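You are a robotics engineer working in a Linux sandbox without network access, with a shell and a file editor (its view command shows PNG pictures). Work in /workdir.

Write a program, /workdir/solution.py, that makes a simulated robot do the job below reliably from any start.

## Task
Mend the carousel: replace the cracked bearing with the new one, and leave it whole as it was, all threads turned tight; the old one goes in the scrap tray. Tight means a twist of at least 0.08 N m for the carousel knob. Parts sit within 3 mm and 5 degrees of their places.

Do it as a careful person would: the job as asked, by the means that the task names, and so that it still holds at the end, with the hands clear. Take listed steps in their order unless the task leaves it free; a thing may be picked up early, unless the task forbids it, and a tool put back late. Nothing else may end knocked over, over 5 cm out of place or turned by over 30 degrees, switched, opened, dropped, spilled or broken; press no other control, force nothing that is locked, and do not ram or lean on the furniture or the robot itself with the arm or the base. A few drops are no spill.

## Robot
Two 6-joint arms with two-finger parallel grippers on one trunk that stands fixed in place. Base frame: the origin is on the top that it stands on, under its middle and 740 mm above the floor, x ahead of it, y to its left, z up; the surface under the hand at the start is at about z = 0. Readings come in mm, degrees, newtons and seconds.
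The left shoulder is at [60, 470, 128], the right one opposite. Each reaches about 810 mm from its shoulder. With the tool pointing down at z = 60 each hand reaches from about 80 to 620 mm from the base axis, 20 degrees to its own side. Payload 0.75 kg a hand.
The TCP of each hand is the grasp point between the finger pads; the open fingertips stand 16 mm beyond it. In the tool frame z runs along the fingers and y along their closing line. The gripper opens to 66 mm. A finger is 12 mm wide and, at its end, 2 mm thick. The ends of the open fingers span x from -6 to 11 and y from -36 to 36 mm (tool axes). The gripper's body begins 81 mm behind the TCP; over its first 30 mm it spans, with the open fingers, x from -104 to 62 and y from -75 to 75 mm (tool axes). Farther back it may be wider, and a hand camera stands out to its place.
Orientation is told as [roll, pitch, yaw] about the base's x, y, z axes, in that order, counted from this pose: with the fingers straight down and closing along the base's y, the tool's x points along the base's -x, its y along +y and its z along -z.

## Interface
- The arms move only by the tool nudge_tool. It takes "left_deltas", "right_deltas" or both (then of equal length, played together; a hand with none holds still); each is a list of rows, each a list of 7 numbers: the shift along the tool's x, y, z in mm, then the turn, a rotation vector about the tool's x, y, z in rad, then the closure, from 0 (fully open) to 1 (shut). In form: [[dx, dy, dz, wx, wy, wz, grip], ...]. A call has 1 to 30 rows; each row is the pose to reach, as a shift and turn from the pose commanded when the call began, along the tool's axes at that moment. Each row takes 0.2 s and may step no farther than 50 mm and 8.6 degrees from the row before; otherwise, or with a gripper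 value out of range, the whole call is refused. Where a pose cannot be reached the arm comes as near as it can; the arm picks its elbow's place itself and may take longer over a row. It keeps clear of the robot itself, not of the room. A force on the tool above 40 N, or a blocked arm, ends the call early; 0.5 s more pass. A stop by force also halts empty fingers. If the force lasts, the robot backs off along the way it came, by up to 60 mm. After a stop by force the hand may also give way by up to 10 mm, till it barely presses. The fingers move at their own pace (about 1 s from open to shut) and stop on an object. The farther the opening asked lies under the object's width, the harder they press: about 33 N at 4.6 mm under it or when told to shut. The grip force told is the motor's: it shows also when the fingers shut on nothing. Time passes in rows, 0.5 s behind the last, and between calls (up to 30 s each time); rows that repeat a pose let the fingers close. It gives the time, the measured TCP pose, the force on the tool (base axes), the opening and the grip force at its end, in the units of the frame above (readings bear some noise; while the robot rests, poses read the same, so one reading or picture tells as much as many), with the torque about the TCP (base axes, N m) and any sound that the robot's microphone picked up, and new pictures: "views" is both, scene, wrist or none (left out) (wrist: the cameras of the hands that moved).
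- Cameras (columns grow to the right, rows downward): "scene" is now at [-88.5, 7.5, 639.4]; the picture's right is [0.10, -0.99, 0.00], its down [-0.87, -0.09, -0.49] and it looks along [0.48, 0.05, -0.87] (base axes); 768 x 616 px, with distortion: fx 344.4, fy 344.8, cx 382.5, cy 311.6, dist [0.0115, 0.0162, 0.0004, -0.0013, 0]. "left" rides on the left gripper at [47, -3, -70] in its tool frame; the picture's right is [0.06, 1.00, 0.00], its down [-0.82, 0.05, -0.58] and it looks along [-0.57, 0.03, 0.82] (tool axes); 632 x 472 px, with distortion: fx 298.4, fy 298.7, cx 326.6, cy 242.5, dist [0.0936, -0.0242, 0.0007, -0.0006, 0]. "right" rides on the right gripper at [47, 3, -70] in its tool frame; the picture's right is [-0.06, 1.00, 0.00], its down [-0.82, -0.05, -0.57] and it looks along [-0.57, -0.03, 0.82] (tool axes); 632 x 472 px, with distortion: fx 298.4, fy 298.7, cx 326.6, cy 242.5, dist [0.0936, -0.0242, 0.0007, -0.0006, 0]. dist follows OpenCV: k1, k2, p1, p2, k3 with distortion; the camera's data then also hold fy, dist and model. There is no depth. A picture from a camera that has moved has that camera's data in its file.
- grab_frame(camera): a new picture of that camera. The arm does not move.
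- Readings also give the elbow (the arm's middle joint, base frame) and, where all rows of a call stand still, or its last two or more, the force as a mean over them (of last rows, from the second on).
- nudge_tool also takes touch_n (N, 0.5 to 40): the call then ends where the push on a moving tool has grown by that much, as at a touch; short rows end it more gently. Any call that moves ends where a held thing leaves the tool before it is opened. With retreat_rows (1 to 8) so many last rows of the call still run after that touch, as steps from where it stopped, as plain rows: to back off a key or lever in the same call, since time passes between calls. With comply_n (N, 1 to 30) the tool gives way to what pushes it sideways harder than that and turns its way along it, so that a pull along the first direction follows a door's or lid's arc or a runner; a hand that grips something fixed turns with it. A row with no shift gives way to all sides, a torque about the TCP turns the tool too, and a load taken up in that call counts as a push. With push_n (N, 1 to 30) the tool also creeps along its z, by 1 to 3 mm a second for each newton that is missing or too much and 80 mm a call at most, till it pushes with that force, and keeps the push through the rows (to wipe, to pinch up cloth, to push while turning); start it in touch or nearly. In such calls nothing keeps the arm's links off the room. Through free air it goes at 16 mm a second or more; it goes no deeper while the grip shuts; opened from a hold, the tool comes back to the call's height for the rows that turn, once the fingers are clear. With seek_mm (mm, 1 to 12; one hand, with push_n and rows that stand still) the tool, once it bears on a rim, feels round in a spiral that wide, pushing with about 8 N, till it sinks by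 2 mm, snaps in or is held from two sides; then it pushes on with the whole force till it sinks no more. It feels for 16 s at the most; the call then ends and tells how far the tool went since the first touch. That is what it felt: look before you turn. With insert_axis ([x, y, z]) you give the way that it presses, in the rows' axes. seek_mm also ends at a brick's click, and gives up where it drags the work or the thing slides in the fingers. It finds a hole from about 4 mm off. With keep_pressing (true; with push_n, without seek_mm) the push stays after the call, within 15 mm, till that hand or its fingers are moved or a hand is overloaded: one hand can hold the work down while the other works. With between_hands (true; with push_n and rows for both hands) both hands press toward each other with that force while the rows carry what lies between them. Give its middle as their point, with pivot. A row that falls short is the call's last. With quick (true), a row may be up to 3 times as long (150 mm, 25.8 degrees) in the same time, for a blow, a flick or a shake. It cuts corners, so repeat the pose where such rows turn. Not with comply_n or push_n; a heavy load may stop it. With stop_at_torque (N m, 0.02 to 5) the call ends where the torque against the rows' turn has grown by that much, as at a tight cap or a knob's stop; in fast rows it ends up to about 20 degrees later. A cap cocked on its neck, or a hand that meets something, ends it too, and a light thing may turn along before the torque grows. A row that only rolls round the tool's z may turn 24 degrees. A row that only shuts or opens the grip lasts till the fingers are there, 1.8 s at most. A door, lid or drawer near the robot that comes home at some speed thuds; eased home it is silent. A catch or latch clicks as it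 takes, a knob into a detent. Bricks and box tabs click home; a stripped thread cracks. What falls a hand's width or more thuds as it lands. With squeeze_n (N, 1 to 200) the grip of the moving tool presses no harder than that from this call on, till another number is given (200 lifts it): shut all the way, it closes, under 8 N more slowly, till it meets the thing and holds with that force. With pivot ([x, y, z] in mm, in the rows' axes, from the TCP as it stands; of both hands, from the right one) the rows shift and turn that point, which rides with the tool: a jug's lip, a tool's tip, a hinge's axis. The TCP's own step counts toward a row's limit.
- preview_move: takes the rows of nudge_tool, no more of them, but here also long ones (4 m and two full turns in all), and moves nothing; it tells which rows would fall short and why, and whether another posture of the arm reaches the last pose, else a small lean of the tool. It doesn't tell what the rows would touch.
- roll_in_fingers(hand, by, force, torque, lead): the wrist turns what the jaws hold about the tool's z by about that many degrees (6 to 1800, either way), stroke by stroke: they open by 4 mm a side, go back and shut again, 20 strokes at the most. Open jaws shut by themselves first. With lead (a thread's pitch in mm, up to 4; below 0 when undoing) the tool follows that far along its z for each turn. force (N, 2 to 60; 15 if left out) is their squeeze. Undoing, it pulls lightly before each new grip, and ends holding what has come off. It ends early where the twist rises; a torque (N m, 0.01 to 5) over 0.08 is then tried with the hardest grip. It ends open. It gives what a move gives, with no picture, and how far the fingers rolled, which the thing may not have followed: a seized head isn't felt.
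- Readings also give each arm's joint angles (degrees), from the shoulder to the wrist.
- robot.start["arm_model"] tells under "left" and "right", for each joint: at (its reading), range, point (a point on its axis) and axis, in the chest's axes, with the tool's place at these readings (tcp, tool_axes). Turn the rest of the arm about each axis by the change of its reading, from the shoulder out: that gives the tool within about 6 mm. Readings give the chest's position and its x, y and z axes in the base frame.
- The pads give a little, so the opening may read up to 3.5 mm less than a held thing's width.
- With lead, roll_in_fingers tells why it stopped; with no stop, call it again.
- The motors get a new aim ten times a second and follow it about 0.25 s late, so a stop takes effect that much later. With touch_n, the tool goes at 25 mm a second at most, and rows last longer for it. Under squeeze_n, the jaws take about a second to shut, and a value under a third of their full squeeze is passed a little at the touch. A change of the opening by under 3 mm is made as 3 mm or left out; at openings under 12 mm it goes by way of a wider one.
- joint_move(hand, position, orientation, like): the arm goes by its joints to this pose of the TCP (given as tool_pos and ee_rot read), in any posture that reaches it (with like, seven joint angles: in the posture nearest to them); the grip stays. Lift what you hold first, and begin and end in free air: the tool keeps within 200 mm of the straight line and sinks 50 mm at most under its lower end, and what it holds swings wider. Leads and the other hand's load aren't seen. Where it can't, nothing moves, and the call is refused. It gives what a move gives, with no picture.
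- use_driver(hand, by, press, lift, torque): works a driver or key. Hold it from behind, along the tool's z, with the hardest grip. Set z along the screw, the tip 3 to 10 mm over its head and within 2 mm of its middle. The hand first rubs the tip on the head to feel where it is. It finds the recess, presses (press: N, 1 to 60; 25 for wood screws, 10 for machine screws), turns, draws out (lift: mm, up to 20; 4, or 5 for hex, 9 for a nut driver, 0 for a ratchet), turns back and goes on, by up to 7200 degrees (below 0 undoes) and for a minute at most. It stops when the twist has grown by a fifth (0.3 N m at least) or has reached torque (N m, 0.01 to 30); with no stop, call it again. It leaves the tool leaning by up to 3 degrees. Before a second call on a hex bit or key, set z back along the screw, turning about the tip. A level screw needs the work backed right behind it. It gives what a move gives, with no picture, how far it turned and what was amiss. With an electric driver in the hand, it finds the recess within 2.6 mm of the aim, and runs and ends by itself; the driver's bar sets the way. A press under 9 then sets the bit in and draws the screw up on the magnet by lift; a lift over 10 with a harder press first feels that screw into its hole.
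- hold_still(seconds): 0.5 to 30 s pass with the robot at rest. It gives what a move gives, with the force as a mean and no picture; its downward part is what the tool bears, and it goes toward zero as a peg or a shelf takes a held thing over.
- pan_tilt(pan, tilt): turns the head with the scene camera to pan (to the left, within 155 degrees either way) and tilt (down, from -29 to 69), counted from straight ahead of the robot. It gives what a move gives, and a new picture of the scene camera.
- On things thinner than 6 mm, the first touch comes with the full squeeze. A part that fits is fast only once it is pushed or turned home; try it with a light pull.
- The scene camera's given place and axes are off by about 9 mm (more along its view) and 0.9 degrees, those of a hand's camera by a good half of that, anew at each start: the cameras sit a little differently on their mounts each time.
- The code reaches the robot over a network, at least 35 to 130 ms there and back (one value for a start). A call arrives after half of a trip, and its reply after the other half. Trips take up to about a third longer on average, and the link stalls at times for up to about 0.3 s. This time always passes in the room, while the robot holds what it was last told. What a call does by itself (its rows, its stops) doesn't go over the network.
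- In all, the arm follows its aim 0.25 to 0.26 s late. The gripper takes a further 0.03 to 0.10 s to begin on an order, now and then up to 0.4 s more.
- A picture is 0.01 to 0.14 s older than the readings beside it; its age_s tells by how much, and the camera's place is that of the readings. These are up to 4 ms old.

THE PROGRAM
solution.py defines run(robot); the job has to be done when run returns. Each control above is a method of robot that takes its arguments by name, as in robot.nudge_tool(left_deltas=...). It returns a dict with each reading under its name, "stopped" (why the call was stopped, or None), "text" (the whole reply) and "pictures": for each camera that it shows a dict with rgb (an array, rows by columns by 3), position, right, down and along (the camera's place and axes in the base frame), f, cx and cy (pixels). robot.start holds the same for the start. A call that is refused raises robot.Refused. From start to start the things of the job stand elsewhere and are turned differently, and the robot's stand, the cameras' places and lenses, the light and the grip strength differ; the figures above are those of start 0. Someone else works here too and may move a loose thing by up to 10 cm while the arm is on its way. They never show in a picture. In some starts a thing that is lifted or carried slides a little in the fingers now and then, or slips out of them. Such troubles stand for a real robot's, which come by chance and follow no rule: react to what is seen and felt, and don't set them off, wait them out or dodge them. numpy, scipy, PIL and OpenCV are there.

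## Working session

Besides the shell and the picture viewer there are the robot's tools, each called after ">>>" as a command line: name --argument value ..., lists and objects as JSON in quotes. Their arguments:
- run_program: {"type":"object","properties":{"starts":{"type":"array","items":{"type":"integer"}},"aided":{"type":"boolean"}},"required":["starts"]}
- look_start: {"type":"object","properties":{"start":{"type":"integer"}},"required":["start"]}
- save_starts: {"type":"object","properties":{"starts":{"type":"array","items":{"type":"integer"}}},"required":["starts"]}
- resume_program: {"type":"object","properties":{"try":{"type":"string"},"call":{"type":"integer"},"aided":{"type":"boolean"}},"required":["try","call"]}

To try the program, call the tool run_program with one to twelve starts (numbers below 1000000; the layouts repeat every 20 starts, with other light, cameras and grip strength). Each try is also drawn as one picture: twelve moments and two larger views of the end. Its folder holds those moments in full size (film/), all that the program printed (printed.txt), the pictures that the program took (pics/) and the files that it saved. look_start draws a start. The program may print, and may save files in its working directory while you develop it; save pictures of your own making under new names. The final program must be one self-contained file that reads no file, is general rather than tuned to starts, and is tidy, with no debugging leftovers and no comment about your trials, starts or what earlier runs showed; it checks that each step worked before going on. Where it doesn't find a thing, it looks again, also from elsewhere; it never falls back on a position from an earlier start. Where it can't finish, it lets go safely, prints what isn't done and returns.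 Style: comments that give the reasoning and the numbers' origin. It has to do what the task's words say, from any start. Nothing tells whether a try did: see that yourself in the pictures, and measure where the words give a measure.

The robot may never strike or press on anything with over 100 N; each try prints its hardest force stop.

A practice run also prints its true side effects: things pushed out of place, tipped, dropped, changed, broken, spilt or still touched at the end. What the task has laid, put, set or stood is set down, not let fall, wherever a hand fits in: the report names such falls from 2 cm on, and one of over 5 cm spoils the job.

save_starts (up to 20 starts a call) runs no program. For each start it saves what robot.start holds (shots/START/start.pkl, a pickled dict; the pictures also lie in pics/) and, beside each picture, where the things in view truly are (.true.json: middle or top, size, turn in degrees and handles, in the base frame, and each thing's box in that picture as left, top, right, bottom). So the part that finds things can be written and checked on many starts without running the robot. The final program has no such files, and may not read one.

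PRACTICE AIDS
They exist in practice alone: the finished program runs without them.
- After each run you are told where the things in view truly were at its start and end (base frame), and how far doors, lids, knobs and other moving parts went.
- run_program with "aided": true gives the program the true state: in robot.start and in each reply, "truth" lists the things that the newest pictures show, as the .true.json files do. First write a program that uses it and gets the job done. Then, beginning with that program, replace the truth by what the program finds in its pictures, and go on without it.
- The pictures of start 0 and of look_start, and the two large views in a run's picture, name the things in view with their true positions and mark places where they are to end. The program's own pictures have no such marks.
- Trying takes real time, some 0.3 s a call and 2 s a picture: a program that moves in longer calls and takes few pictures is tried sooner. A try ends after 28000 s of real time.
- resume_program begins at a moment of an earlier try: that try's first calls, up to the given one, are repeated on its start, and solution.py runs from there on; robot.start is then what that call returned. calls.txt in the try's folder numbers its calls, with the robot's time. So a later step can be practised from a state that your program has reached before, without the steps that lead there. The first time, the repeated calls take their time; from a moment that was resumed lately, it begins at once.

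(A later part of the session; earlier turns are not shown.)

View /workdir/v/m0.png

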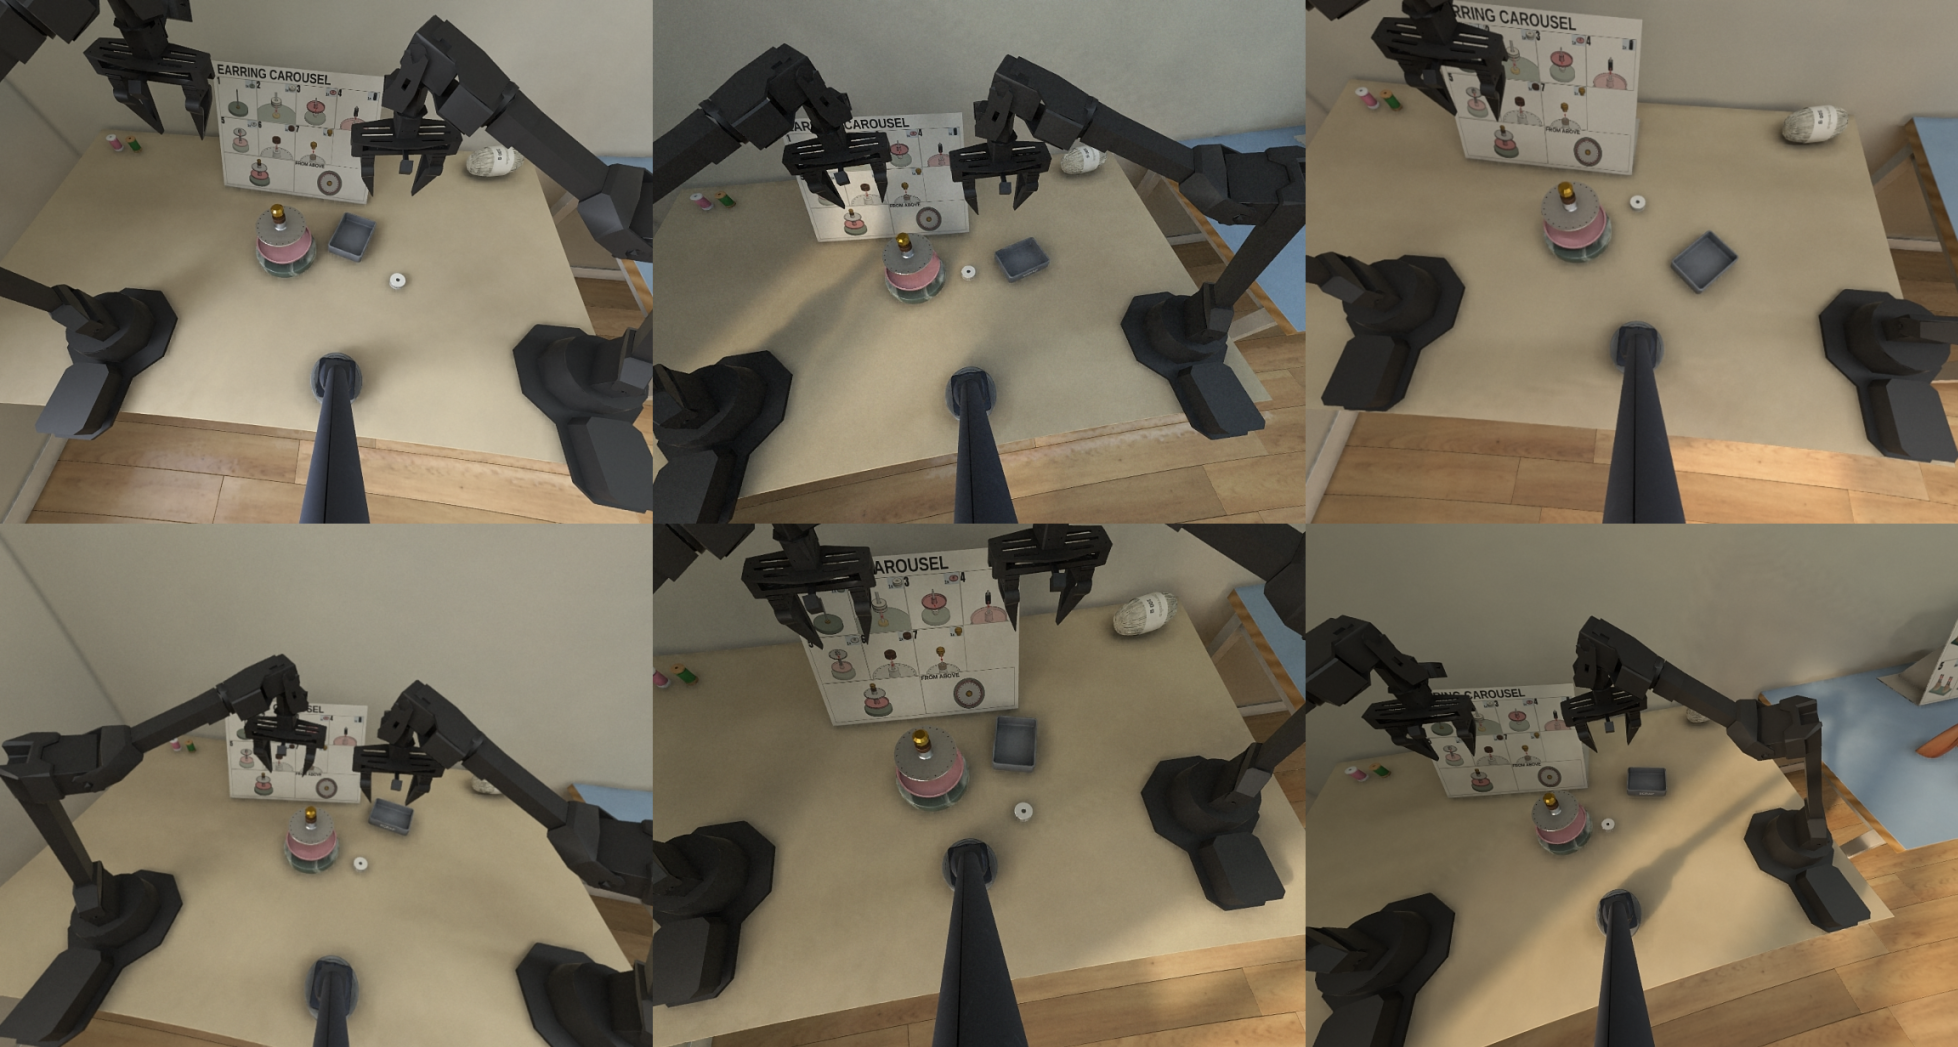

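View /workdir/v/leaf0.png

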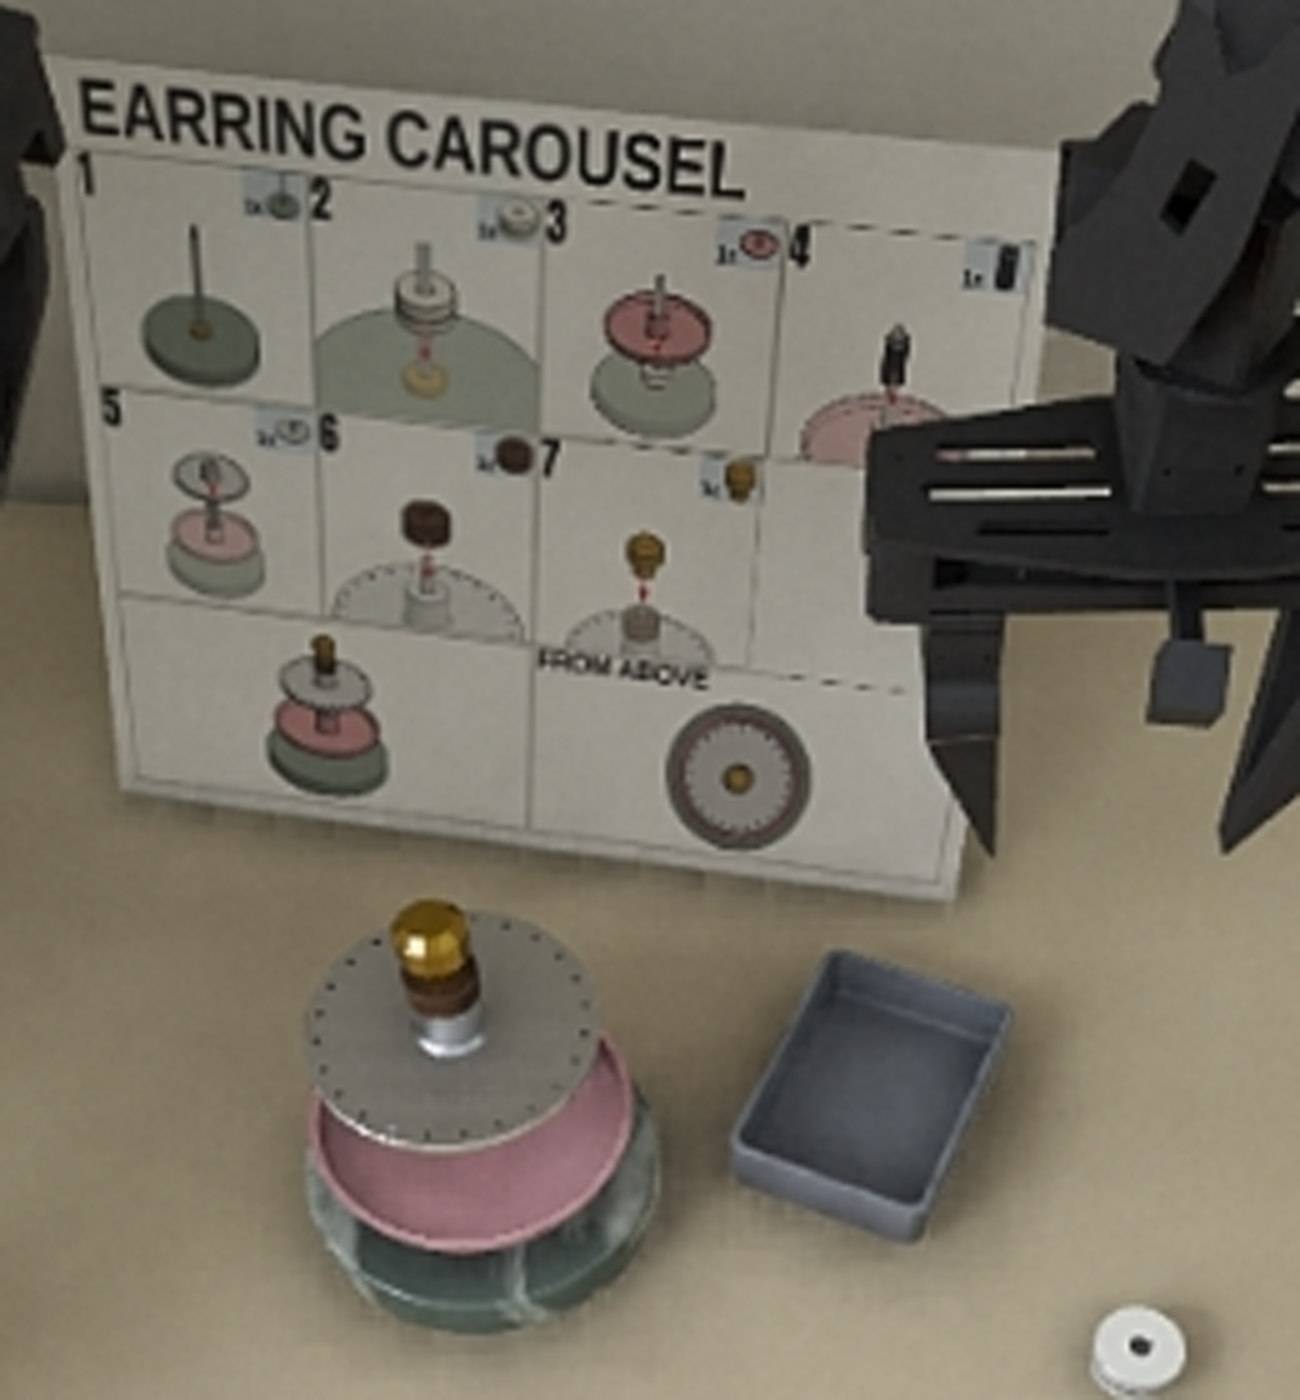

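View /workdir/v/m1.png

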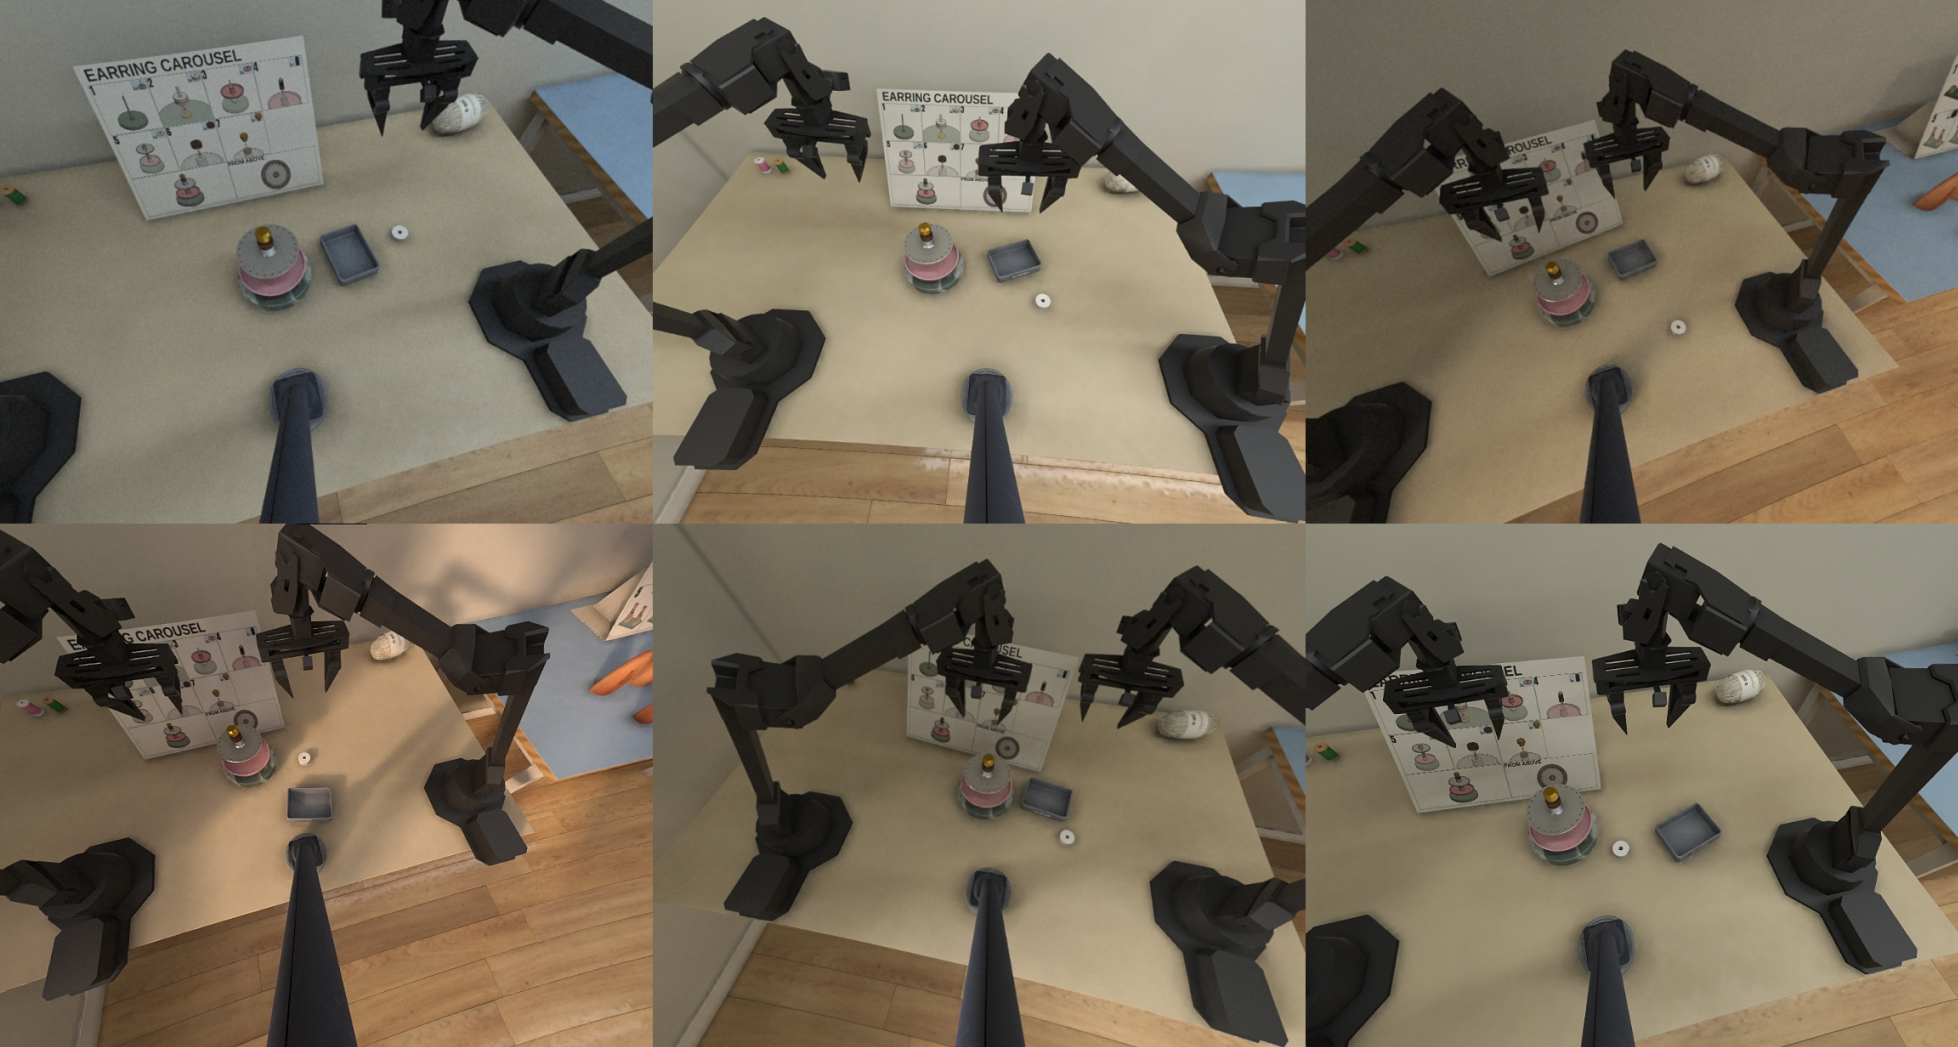

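View /workdir/v/m2.png

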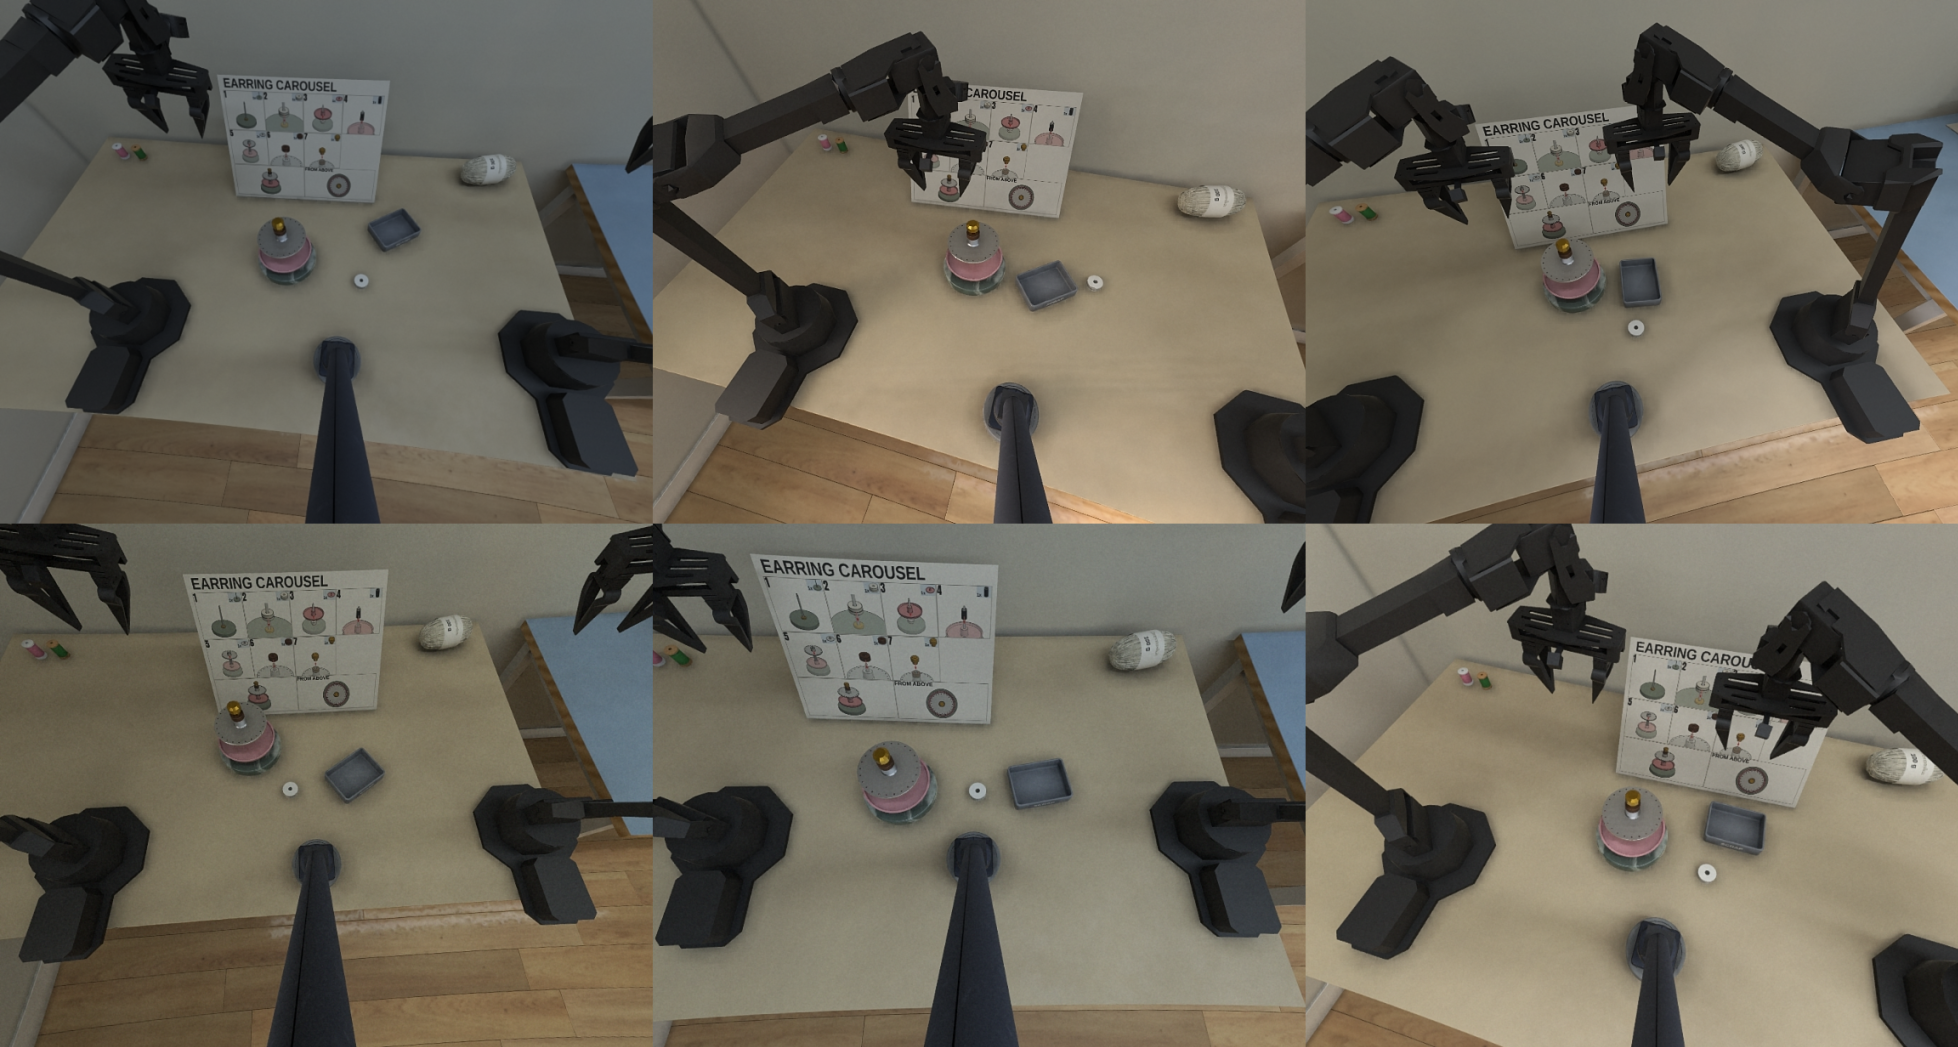

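```bash
cd /workdir; python3 -c "
import pickle,numpy as np
for i in range(20):
    s=pickle.load(open(f'shots/{i}/start.pkl','rb'))
    p=s['pictures']
    print(i,s['left_tool_pos'],s['right_tool_pos'],s['head pan, tilt'],p['scene']['position'],p['scene']['f'],p['left']['f'],p['right']['f'],s['arm_model']['left']['point'][0],s['arm_model']['right']['point'][0],s['chest position'], p['scene']['rgb'].shape, p['left']['rgb'].shape)
"; python3 -c "import numpy,scipy,cv2,PIL;print(numpy.__version__,scipy.__version__,cv2.__version__,PIL.__version__)"; python3 -c "import matplotlib"; python3 -c "import mujoco"; which gcc g++
```

```text
0 [310.4, 281.4, 343.8] [279.9, -67.1, 274.5] [6.0, 60.8] [-88.5   7.5 639.4] 344.4 298.4 298.4 [60.0, 470.0, -48.0] [60.0, -470.0, -48.0] [0.1, -0.2, 128.0] (616, 768, 3) (472, 632, 3)
1 [319.8, 152.5, 275.1] [271.4, -96.7, 274.5] [-8.1, 58.0] [-85.1 -10.6 643. ] 336.7 298.4 298.4 [60.0, 470.0, -48.0] [60.0, -470.0, -48.0] [0.1, 0.1, 128.2] (616, 768, 3) (472, 632, 3)
2 [309.0, 283.3, 276.3] [300.1, -470.6, 323.7] [3.7, 66.7] [-96.5   4.1 632.5] 367.6 298.4 298.4 [60.0, 470.0, -48.0] [60.0, -470.0, -48.0] [-0.0, -0.1, 128.2] (616, 768, 3) (472, 632, 3)
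3 [320.4, 150.1, 275.3] [280.8, -61.5, 274.2] [9.7, 46.0] [-71.9  15.  660.4] 309.4 298.4 298.4 [60.0, 470.0, -48.0] [60.0, -470.0, -48.0] [0.0, -0.0, 128.1] (616, 768, 3) (472, 632, 3)
4 [326.3, 137.0, 274.9] [317.0, -155.5, 275.3] [-9.1, 67.8] [-98.8  -9.9 631.3] 394.3 298.4 298.4 [60.0, 470.0, -48.0] [60.0, -470.0, -48.0] [-0.1, 0.1, 128.1] (616, 768, 3) (472, 632, 3)
5 [336.7, 248.0, 275.5] [282.0, -55.9, 274.3] [-13.2, 55.8] [-83.6 -17.9 646.1] 293.0 298.4 298.4 [60.0, 470.0, -48.0] [60.0, -470.0, -48.0] [0.1, -0.2, 128.1] (616, 768, 3) (472, 632, 3)
6 [395.8, 471.8, 269.8] [330.0, -256.6, 276.2] [-14.0, 61.6] [-91.2 -17.1 638.5] 390.1 298.4 298.4 [60.0, 470.0, -48.0] [60.0, -470.0, -48.0] [0.2, 0.3, 128.1] (616, 768, 3) (472, 632, 3)
7 [335.1, 298.9, 276.9] [283.3, -47.5, 274.3] [4.0, 58.1] [-84.6   5.2 643. ] 338.1 298.4 298.4 [60.0, 470.0, -48.0] [60.0, -470.0, -48.0] [0.0, 0.0, 127.8] (616, 768, 3) (472, 632, 3)
8 [277.6, 82.2, 274.9] [322.0, -143.3, 274.7] [-17.4, 57.7] [-87.4 -22.8 643.4] 309.0 298.4 298.4 [60.0, 470.0, -48.0] [60.0, -470.0, -48.0] [-0.1, 0.2, 127.8] (616, 768, 3) (472, 632, 3)
9 [292.3, 200.4, 275.8] [278.4, -73.2, 274.5] [-14.8, 66.8] [-98.6 -16.2 632.4] 287.6 298.4 298.4 [60.0, 470.0, -48.0] [60.0, -470.0, -48.0] [0.1, -0.1, 128.2] (616, 768, 3) (472, 632, 3)
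10 [280.0, 71.5, 274.3] [316.9, -155.7, 275.2] [10.5, 62.2] [-91.   12.7 637.8] 310.4 298.4 298.4 [60.0, 470.0, -48.0] [60.0, -470.0, -48.0] [0.0, 0.1, 127.9] (616, 768, 3) (472, 632, 3)
11 [320.7, 149.0, 274.7] [258.9, -128.4, 308.2] [-13.6, 55.5] [-83.3 -18.6 646.3] 382.4 298.4 298.4 [60.0, 470.0, -48.0] [60.0, -470.0, -48.0] [0.0, 0.3, 128.0] (616, 768, 3) (472, 632, 3)
12 [360.1, 331.8, 300.9] [300.4, -470.0, 324.1] [6.1, 62.3] [-90.5   7.5 637.6] 320.5 298.4 298.4 [60.0, 470.0, -48.0] [60.0, -470.0, -48.0] [0.0, -0.0, 127.9] (616, 768, 3) (472, 632, 3)
13 [289.9, 203.6, 276.0] [300.0, -469.9, 323.9] [14.6, 56.8] [-85.3  19.5 644.8] 365.9 298.4 298.4 [60.0, 470.0, -48.0] [60.0, -470.0, -48.0] [0.0, -0.1, 127.9] (616, 768, 3) (472, 632, 3)
14 [314.2, 162.9, 274.9] [329.6, -125.9, 274.7] [-11.1, 56.0] [-83.3 -15.1 645.8] 350.9 298.4 298.4 [60.0, 470.0, -48.0] [60.0, -470.0, -48.0] [0.0, 0.0, 127.9] (616, 768, 3) (472, 632, 3)
15 [329.7, 297.3, 335.4] [300.2, -469.7, 323.9] [-4.2, 67.4] [-97.5  -4.6 631.7] 345.1 298.4 298.4 [60.0, 470.0, -48.0] [60.0, -470.0, -48.0] [-0.1, -0.0, 128.0] (616, 768, 3) (472, 632, 3)
16 [285.1, 364.7, 276.9] [300.0, -469.9, 323.9] [-0.5, 68.8] [-9.910e+01 -6.000e-01  6.295e+02] 385.0 298.4 298.4 [60.0, 470.0, -48.0] [60.0, -470.0, -48.0] [-0.1, -0.2, 127.8] (616, 768, 3) (472, 632, 3)
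17 [277.9, 219.8, 309.0] [280.0, -66.3, 274.4] [16.1, 57.0] [-86.1  21.3 644.4] 385.3 298.4 298.4 [60.0, 470.0, -48.0] [60.0, -470.0, -48.0] [-0.1, 0.1, 128.0] (616, 768, 3) (472, 632, 3)
18 [278.3, 78.2, 274.7] [331.4, -121.8, 274.8] [-23.2, 67.8] [-103.   -24.4  631.3] 300.3 298.4 298.4 [60.0, 470.0, -48.0] [60.0, -470.0, -48.0] [-0.1, -0.1, 127.9] (616, 768, 3) (472, 632, 3)
19 [297.7, 191.4, 275.9] [276.6, -80.3, 274.9] [5.9, 64.8] [-94.    6.8 634.6] 349.6 298.4 298.4 [60.0, 470.0, -48.0] [60.0, -470.0, -48.0] [-0.1, -0.1, 128.1] (616, 768, 3) (472, 632, 3)
2.3.5 1.16.1 4.12.0 12.3.0Traceback (most recent call last):
  File "<string>", line 1, in <module>
    import matplotlib
ModuleNotFoundError: No module named 'matplotlib'
which: no gcc in (/usr/local/sbin:/usr/local/bin:/usr/sbin:/usr/bin:/sbin:/bin)
which: no g++ in (/usr/local/sbin:/usr/local/bin:/usr/sbin:/usr/bin:/sbin:/bin)
```

```bash
mkdir -p /workdir/src /workdir/exp; cd /workdir; cat > src/base.py <<'EOF'
import numpy as np, cv2, pickle, os, sys, time
from scipy.spatial.transform import Rotation as Rot
R0=np.diag([-1.,1,-1])
def rpy2R(a): return Rot.from_euler('xyz',a,degrees=True).as_matrix()@R0
def R2rpy(R): return Rot.from_matrix(R@R0).as_euler('xyz',degrees=True)
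def rv(v): return Rot.from_rotvec(v).as_matrix()
def toolR(az,tilt,roll=0):
    """tool z points along azimuth az, tilted from straight down by tilt; camera underneath for roll 0"""
    return rv([0,0,np.radians(az)])@rv([0,-np.radians(tilt),0])@R0@rv([0,0,np.radians(roll)])
SH={'left':np.array([60,470,128.]),'right':np.array([60,-470,128.])}
def azim(hand,p): return np.degrees(np.arctan2(p[1]-SH[hand][1],p[0]-SH[hand][0]))
class Rec:
    def __init__(s,robot):
        s.r=robot; s.log=[('start',{},robot.start)]; s.last=robot.start; s.Refused=robot.Refused; s.start=robot.start
    def __getattr__(s,n):
        f=getattr(s.r,n)
        def g(**k):
            o=f(**k); s.log.append((n,k,o))
            if 'left_tool_pos' in o: s.last=o
            return o
        return g
    def save(s,name='log.pkl'):
        out=[]
        for n,k,o in s.log:
            o=dict(o)
            if 'pictures' in o:
                o['pictures']={c:dict(p,rgb=cv2.imencode('.png',p['rgb'][:,:,::-1])[1]) for c,p in o['pictures'].items()}
            out.append((n,k,o))
        pickle.dump(out,open(name,'wb'))
def brief(o,h):
    return f"t={o['t']} {h} p={o[h+'_tool_pos']} r={o[h+'_ee_rot']} F={o[h+'_ft_force']} T={o[h+'_ft_torque']} w={o[h+'_gripper_width']} g={o[h+'_grasp_force']} q={o[h+'_joint angles']} stop={o['stopped']}"
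EOF
cat > exp/e1.py <<'EOF'
def run(robot):
    r=Rec(robot)
    print(os.getcwd(), os.path.exists('/workdir/src/base.py'), [a for a in dir(robot) if not a.startswith('_')])
    print(robot.start.get('truth'))
    def jm(h,p,R):
        try:
            o=r.joint_move(hand=h,position=list(map(float,p)),orientation=list(map(float,R2rpy(R))))
        except robot.Refused as e:
            print('refused',e); return
        print('cmd',np.round(p,1),np.round(R2rpy(R),1)); print(brief(o,h)); return o
    try:
        o=jm('left',[250,200,300],toolR(0,0)); print(o['text'])
        o=r.nudge_tool(left_deltas=[[0,0,0,0,0,0,0]]*3); print(o['text']); print(o.keys())
        o=r.nudge_tool(left_deltas=[[0,0,0,0,0,0,0]]*3); print(brief(o,'left'))
        jm('right',[250,30,340],toolR(90,55))
        o=r.grab_frame(camera='right'); print(o['text'],o.keys())
        o=r.grab_frame(camera='scene')
        jm('left',[250,200,300],toolR(90,0))
        o=r.grab_frame(camera='right')
        o=r.grab_frame(camera='scene')
        jm('left',[250,200,300],toolR(-90,0))
        o=r.grab_frame(camera='right')
        jm('left',[300,330,300],toolR(-45,0))
        jm('right',[260,40,200],toolR(69,55))
        jm('right',[260,40,130],toolR(69,50))
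        o=r.grab_frame(camera='right')
        o=r.grab_frame(camera='scene')
        jm('right',[260,40,80],toolR(69,50))
        o=r.grab_frame(camera='right')
        o=r.preview_move(right_deltas=[[0,0,-50,0,0,0,0]]); print(o)
    finally:
        r.save()
EOF
cat src/base.py exp/e1.py > solution.py
```

```text
(no output)
```

>>> run_program --starts '[7]' --aided true

```text
start 7: the program ran to its end; ended at 17 s after 19 calls; force stops 0; side effects: none; picture: runs/002_start7/film.png
truly, at the start (base frame, mm): new bearing middle [220.0, -125.0, 8.0], turned -8.0 degrees; ring dish middle [300.0, 150.0, 63.0], turned -90.0 degrees; earring disc middle [300.0, 150.0, 124.0], turned -90.0 degrees; walnut collar middle [300.0, 150.0, 142.0], turned -90.0 degrees; carousel knob middle [300.0, 150.0, 162.0], turned -90.0 degrees; scrap top [330.0, -55.0, 4.0], turned -68.0 degrees; scrap tray middle [330.0, -55.0, 15.0], turned -68.0 degrees; marble carousel base middle [300.0, 150.0, 79.0], turned -90.0 degrees; leaflet middle [606.0, 104.0, 133.0], turned -89.0 degrees
truly, at the end (base frame, mm): new bearing middle [220.0, -125.0, 8.0], turned -8.0 degrees; ring dish middle [300.0, 150.0, 63.0], turned -90.0 degrees; spacer sleeve middle [300.0, 150.0, 95.0], turned -90.0 degrees; earring disc middle [300.0, 150.0, 124.0], turned -90.0 degrees; walnut collar middle [300.0, 150.0, 142.0], turned -90.0 degrees; carousel knob middle [300.0, 150.0, 162.0], turned -90.0 degrees; cracked bearing middle [300.0, 150.0, 40.0], turned -90.0 degrees; marble carousel base middle [300.0, 150.0, 79.0], turned -90.0 degrees; scrap tray middle [330.0, -55.0, 15.0], turned -68.0 degrees; leaflet middle [606.0, 104.0, 133.0], turned -89.0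 degrees
0] [  0.   0. -90.]
t=11.4 left p=[250.6, 200.3, 293.8] r=[-0.5, 0.9, -89.4] F=[-0.7, 0.6, -1.3] T=[-0.02, -0.03, 0.04] w=66.0 g=0.1 q=[54.8, -3.7, 0.0, 81.7, -0.1, 103.0, -34.7] stop=None
cmd [300 330 300] [  0.   0. -45.]
t=12.8 left p=[301.7, 327.3, 295.2] r=[-0.4, 1.0, -45.5] F=[2.9, -1.1, 2.3] T=[0.0, 0.0, -0.1] w=66.0 g=0.0 q=[30.5, -13.0, 0.0, 91.2, 0.1, 102.8, -15.1] stop=None
cmd [260  40 200] [  0. -55.  69.]
t=14.3 right p=[261.4, 38.1, 194.2] r=[0.2, -54.1, 68.9] F=[0.3, 0.2, 2.1] T=[-0.07, -0.02, 0.02] w=66.0 g=0.0 q=[68.1, 8.6, 0.0, 101.7, 3.3, 15.7, -3.7] stop=None
cmd [260  40 130] [  0. -50.  69.]
t=15.2 right p=[262.1, 38.0, 125.2] r=[0.0, -49.1, 68.7] F=[0.5, 0.1, 1.2] T=[-0.06, 0.0, 0.0] w=66.0 g=0.0 q=[68.1, 14.8, 0.0, 104.5, 2.4, 11.6, -2.8] stop=None
cmd [260  40  80] [  0. -50.  69.]
t=16.5 right p=[260.3, 38.3, 74.7] r=[0.3, -49.1, 68.4] F=[0.3, 1.1, 1.3] T=[-0.07, 0.04, 0.02] w=66.0 g=0.1 q=[68.3, 20.0, 0.0, 107.9, 7.0, 3.2, -7.1] stop=None
{'stopped': None, 'text': 'every row is in reach', 'every row is in reach': '', 'truth': [{'name': 'new bearing', 'centre': [220.0, -125.0, 8.0], 'size': [36.0, 36.0, 16.0], 'yaw': -8.0, 'tilt': 0, 'foot_top_z': [0.0, 16.0]}, {'name': 'ring dish', 'centre': [300.0, 150.0, 63.0], 'size': [130.0, 130.0, 30.0], 'yaw': -90.0, 'tilt': 0, 'foot_top_z': [48.0, 78.0]}, {'name': 'spacer sleeve', 'centre': [300.0, 150.0, 95.0], 'size': [18.0, 18.0, 34.0], 'yaw': -90.0, 'tilt': 0, 'foot_top_z': [78.0, 112.0]}, {'name': 'earring disc', 'centre': [300.0, 150.0, 124.0], 'size': [113.0, 113.0, 24.0], 'yaw': -90.0, 'tilt': 0, 'foot_top_z': [112.0, 136.0]}, {'name': 'walnut collar', 'centre': [300.0, 150.0, 142.0], 'size': [28.0, 28.0, 12.0], 'yaw': -90.0, 'tilt': 0, 'foot_top_z': [136.0, 148.0]}, {'name': 'carousel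 knob', 'centre': [300.0, 150.0, 162.0], 'size': [27.0, 27.0, 26.0], 'yaw': -90.0, 'tilt': 0, 'foot_top_z': [149.0, 175.0]}, {'name': 'cracked bearing', 'centre': [300.0, 150.0, 40.0], 'size': [36.0, 36.0, 16.0], 'yaw': -90.0, 'tilt': 0, 'foot_top_z': [32.0, 48.0]}, {'name': 'marble carousel base', 'centre': [300.0, 150.0, 79.0], 'size': [150.0, 150.0, 158.0], 'yaw': -90.0, 'tilt': 0, 'foot_top_z': [0.0, 158.0]}, {'name': 'scrap tray', 'centre': [330.0, -55.0, 15.0], 'size': [120.0, 90.0, 30.0], 'yaw': -68.0, 'tilt': 0, 'foot_top_z': [0.0, 30.0]}, {'name': 'leaflet', 'centre': [606.0, 104.0, 133.0], 'size': [420.0, 193.0, 265.0], 'yaw': -89.0, 'tilt': 0, 'foot_top_z': [0.0, 265.0]}], 'pictures': {}}
```

```bash
cd /workdir; ls -R runs/002_start7 | head -60; head -c 5000 runs/002_start7/printed.txt | cut -c1-400; cat runs/002_start7/calls.txt | cut -c1-150 | head -5
```

```text
runs/002_start7:
calls.txt
film
film.png
log.pkl
pics
printed.txt
solution.py

runs/002_start7/film:
00_0s.png
01_6s.png
02_6s.png
03_6s.png
04_6s.png
05_8s.png
06_8s.png
07_14s.png
08_14s.png
09_15s.png
10_15s.png
11_17s.png

runs/002_start7/pics:
000_left.json
000_left.png
000_right.json
000_right.png
000_scene.json
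000_scene.png
006_right.json
006_right.png
007_scene.json
007_scene.png
009_right.json
009_right.png
010_scene.json
010_scene.png
012_right.json
012_right.png
017_right.json
017_right.png
018_scene.json
018_scene.png
020_right.json
020_right.png
/workdir/runs/002_start7 True ['Refused', 'start']
[{'name': 'new bearing', 'centre': [220.0, -125.0, 8.0], 'size': [36.0, 36.0, 16.0], 'yaw': -8.0, 'tilt': 0, 'foot_top_z': [0.0, 16.0]}, {'name': 'ring dish', 'centre': [300.0, 150.0, 63.0], 'size': [130.0, 130.0, 30.0], 'yaw': -90.0, 'tilt': 0, 'foot_top_z': [48.0, 78.0]}, {'name': 'earring disc', 'centre': [300.0, 150.0, 124.0], 'size': [113.0, 113.0, 24.0], 'yaw': -90.0, 'tilt': 0, 'foot_top_z'
cmd [250 200 300] [0. 0. 0.]
t=1.3 left p=[250.0, 202.5, 292.9] r=[0.9, 0.8, -0.3] F=[-1.8, 3.1, -3.1] T=[0.0, -0.03, -0.06] w=66.0 g=0.0 q=[54.5, -3.9, 0.0, 82.2, 0.1, 103.0, 54.2] stop=None
t: 1.3
left_tool_pos: [250.0, 202.5, 292.9]
left_ee_rot: [0.9, 0.8, -0.3]
left_ft_force: [-1.8, 3.1, -3.1]
left_ft_torque: [0.0, -0.03, -0.06]
left_gripper_width: 66.0
left_grasp_force: 0.0
left_joint angles: [54.5, -3.9, 0.0, 82.2, 0.1, 103.0, 54.2]
left_elbow: [83.1, 438.0, 431.0]
right_tool_pos: [283.3, -47.2, 274.2]
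right_ee_rot: [-1.0, 0.6, 0.6]
right_ft_force: [1.7, 3.3, 2.5]
right_ft_torque: [-0.02, -0.05, 0.02]
right_gripper_width: 66.0
right_grasp_force: 0.1
right_joint angles: [62.1, 31.7, 0.0, 34.3, 0.1, 115.2, 61.5]
right_elbow: [157.1, -286.0, 352.0]
chest position: [0.0, 0.0, 127.8]
chest axes: [[1.0, 0.0, 0.0], [0.0, 1.0, 0.0], [0.0, 0.0, 1.0]]
head pan, tilt: [4.0, 58.1]
t: 2.5
left_tool_pos: [250.4, 202.0, 293.1]
left_ee_rot: [0.9, 0.8, -0.2]
left_ft_force: [-1.3, 3.0, -1.9]
left_mean force: [-1.88, 2.74, -2.63]
left_ft_torque: [0.0, -0.06, -0.06]
left_gripper_width: 66.0
left_grasp_force: 0.0
left_joint angles: [54.5, -3.8, 0.0, 82.0, 0.1, 103.0, 54.4]
left_elbow: [83.1, 438.0, 431.0]
right_tool_pos: [283.3, -47.2, 274.1]
right_ee_rot: [-1.0, 0.6, 0.6]
right_ft_force: [1.3, 3.1, 2.6]
right_mean force: [1.98, 3.06, 2.18]
right_ft_torque: [-0.04, -0.01, -0.01]
right_gripper_width: 66.0
right_grasp_force: 0.0
right_joint angles: [62.1, 31.7, 0.0, 34.3, 0.1, 115.2, 61.5]
right_elbow: [157.1, -286.0, 352.0]
left joints allow a turn about the tool's z of: [230.0, -120.0]
chest position: [0.0, 0.0, 127.8]
chest axes: [[1.0, 0.0, 0.0], [0.0, 1.0, 0.0], [0.0, 0.0, 1.0]]
head pan, tilt: [4.0, 58.1]
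dict_keys(['stopped', 'text', 't', 'left_tool_pos', 'left_ee_rot', 'left_ft_force', 'left_mean force', 'left_ft_torque', 'left_gripper_width', 'left_grasp_force', 'left_joint angles', 'left_elbow', 'right_tool_pos', 'right_ee_rot', 'right_ft_force', 'right_mean force', 'right_ft_torque', 'right_gripper_width', 'right_grasp_force', 'right_joint angles', 'right_elbow', "left joints allow a turn abou
t=3.7 left p=[250.5, 201.6, 293.0] r=[0.9, 0.8, -0.2] F=[-2.2, 2.7, -2.6] T=[-0.02, -0.06, -0.04] w=66.0 g=0.1 q=[54.6, -3.8, 0.0, 82.0, 0.1, 103.0, 54.4] stop=None
cmd [250  30 340] [  0. -55.  90.]
t=5.8 right p=[249.6, 34.7, 322.7] r=[2.0, -52.7, 88.6] F=[2.3, 5.0, 1.8] T=[-0.03, 0.02, 0.01] w=66.0 g=0.1 q=[60.8, 7.3, 0.0, 77.8, 31.2, 50.8, -39.0] stop=None
taken dict_keys(['stopped', 'text', 'taken', 'truth', 'pictures'])
cmd [250 200 300] [ 0.  0. 90.]
t=8.0 left p=[249.9, 200.7, 293.5] r=[0.8, -0.9, 89.5] F=[-0.8, 1.0, -2.1] T=[0.01, -0.03, -0.04] w=66.0 g=0.0 q=[54.7, -3.7, 0.0, 81.8, 0.2, 103.1, 144.2] stop=None
cmd [250 200 300] [  0.   0. -90.]
t=11.4 left p=[250.6, 200.3, 293.8] r=[-0.5, 0.9, -89.4] F=[-0.7, 0.6, -1.3] T=[-0.02, -0.03, 0.04] w=66.0 g=0.1 q=[54.8, -3.7, 0.0, 81.7, -0.1, 103.0, -34.7] stop=None
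cmd [300 330 300] [  0.   0. -45.]
t=12.8 left p=[301.7, 327.3, 295.2] r=[-0.4, 1.0, -45.5] F=[2.9, -1.1, 2.3] T=[0.0, 0.0, -0.1] w=66.0 g=0.0 q=[30.5, -13.0, 0.0, 91.2, 0.1, 102.8, -15.1] stop=None
cmd [260  40 200] [  0. -55.  69.]
t=14.3 right p=[261.4, 38.1, 194.2] r=[0.2, -54.1, 68.9] F=[0.3, 0.2, 2.1] T=[-0.07, -0.02, 0.02] w=66.0 g=0.0 q=[68.1, 8.6, 0.0, 101.7, 3.3, 15.7, -3.7] stop=None
cmd [260  40 130] [  0. -50.  69.]
t=15.2 right p=[262.1, 38.0, 125.2] r=[0.0, -49.1, 68.7] F=[0.5, 0.1, 1.2] T=[-0.06, 0.0, 0.0] w=66.0 g=0.0 q=[68.1, 14.8, 0.0, 104.5, 2.4, 11.6, -2.8] stop=None
cmd [260  40  80] [  0. -50.  69.]
t=16.5 right p=[260.3, 38.3, 74.7] r=[0.3, -49.1, 68.4] F
1 1.3 s joint_move
2 2.5 s nudge_tool
3 3.7 s nudge_tool
4 5.8 s joint_move
5 5.9 s grab_frame
```

```bash
cd /workdir; cat > mont.py <<'EOF'
import sys,cv2,numpy as np
# mont.py out cols scale files...
out,cols,sc=sys.argv[1],int(sys.argv[2]),float(sys.argv[3])
ims=[]
for f in sys.argv[4:]:
    im=cv2.imread(f); im=cv2.resize(im,None,fx=sc,fy=sc,interpolation=cv2.INTER_AREA if sc<1 else cv2.INTER_CUBIC)
    cv2.putText(im,f.split('/')[-1][:-4],(3,14),0,0.5,(0,255,255),1); ims.append(im)
H=max(i.shape[0] for i in ims);W=max(i.shape[1] for i in ims)
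ims=[cv2.copyMakeBorder(i,0,H-i.shape[0],0,W-i.shape[1],0) for i in ims]
while len(ims)%cols: ims.append(ims[0]*0)
cv2.imwrite(out,np.vstack([np.hstack(ims[i:i+cols]) for i in range(0,len(ims),cols)]))
EOF
P=runs/002_start7/pics; python3 mont.py v/a.png 3 1 $P/006_right.png $P/009_right.png $P/012_right.png $P/017_right.png $P/020_right.png $P/018_scene.png
```

```text
(no output)
```

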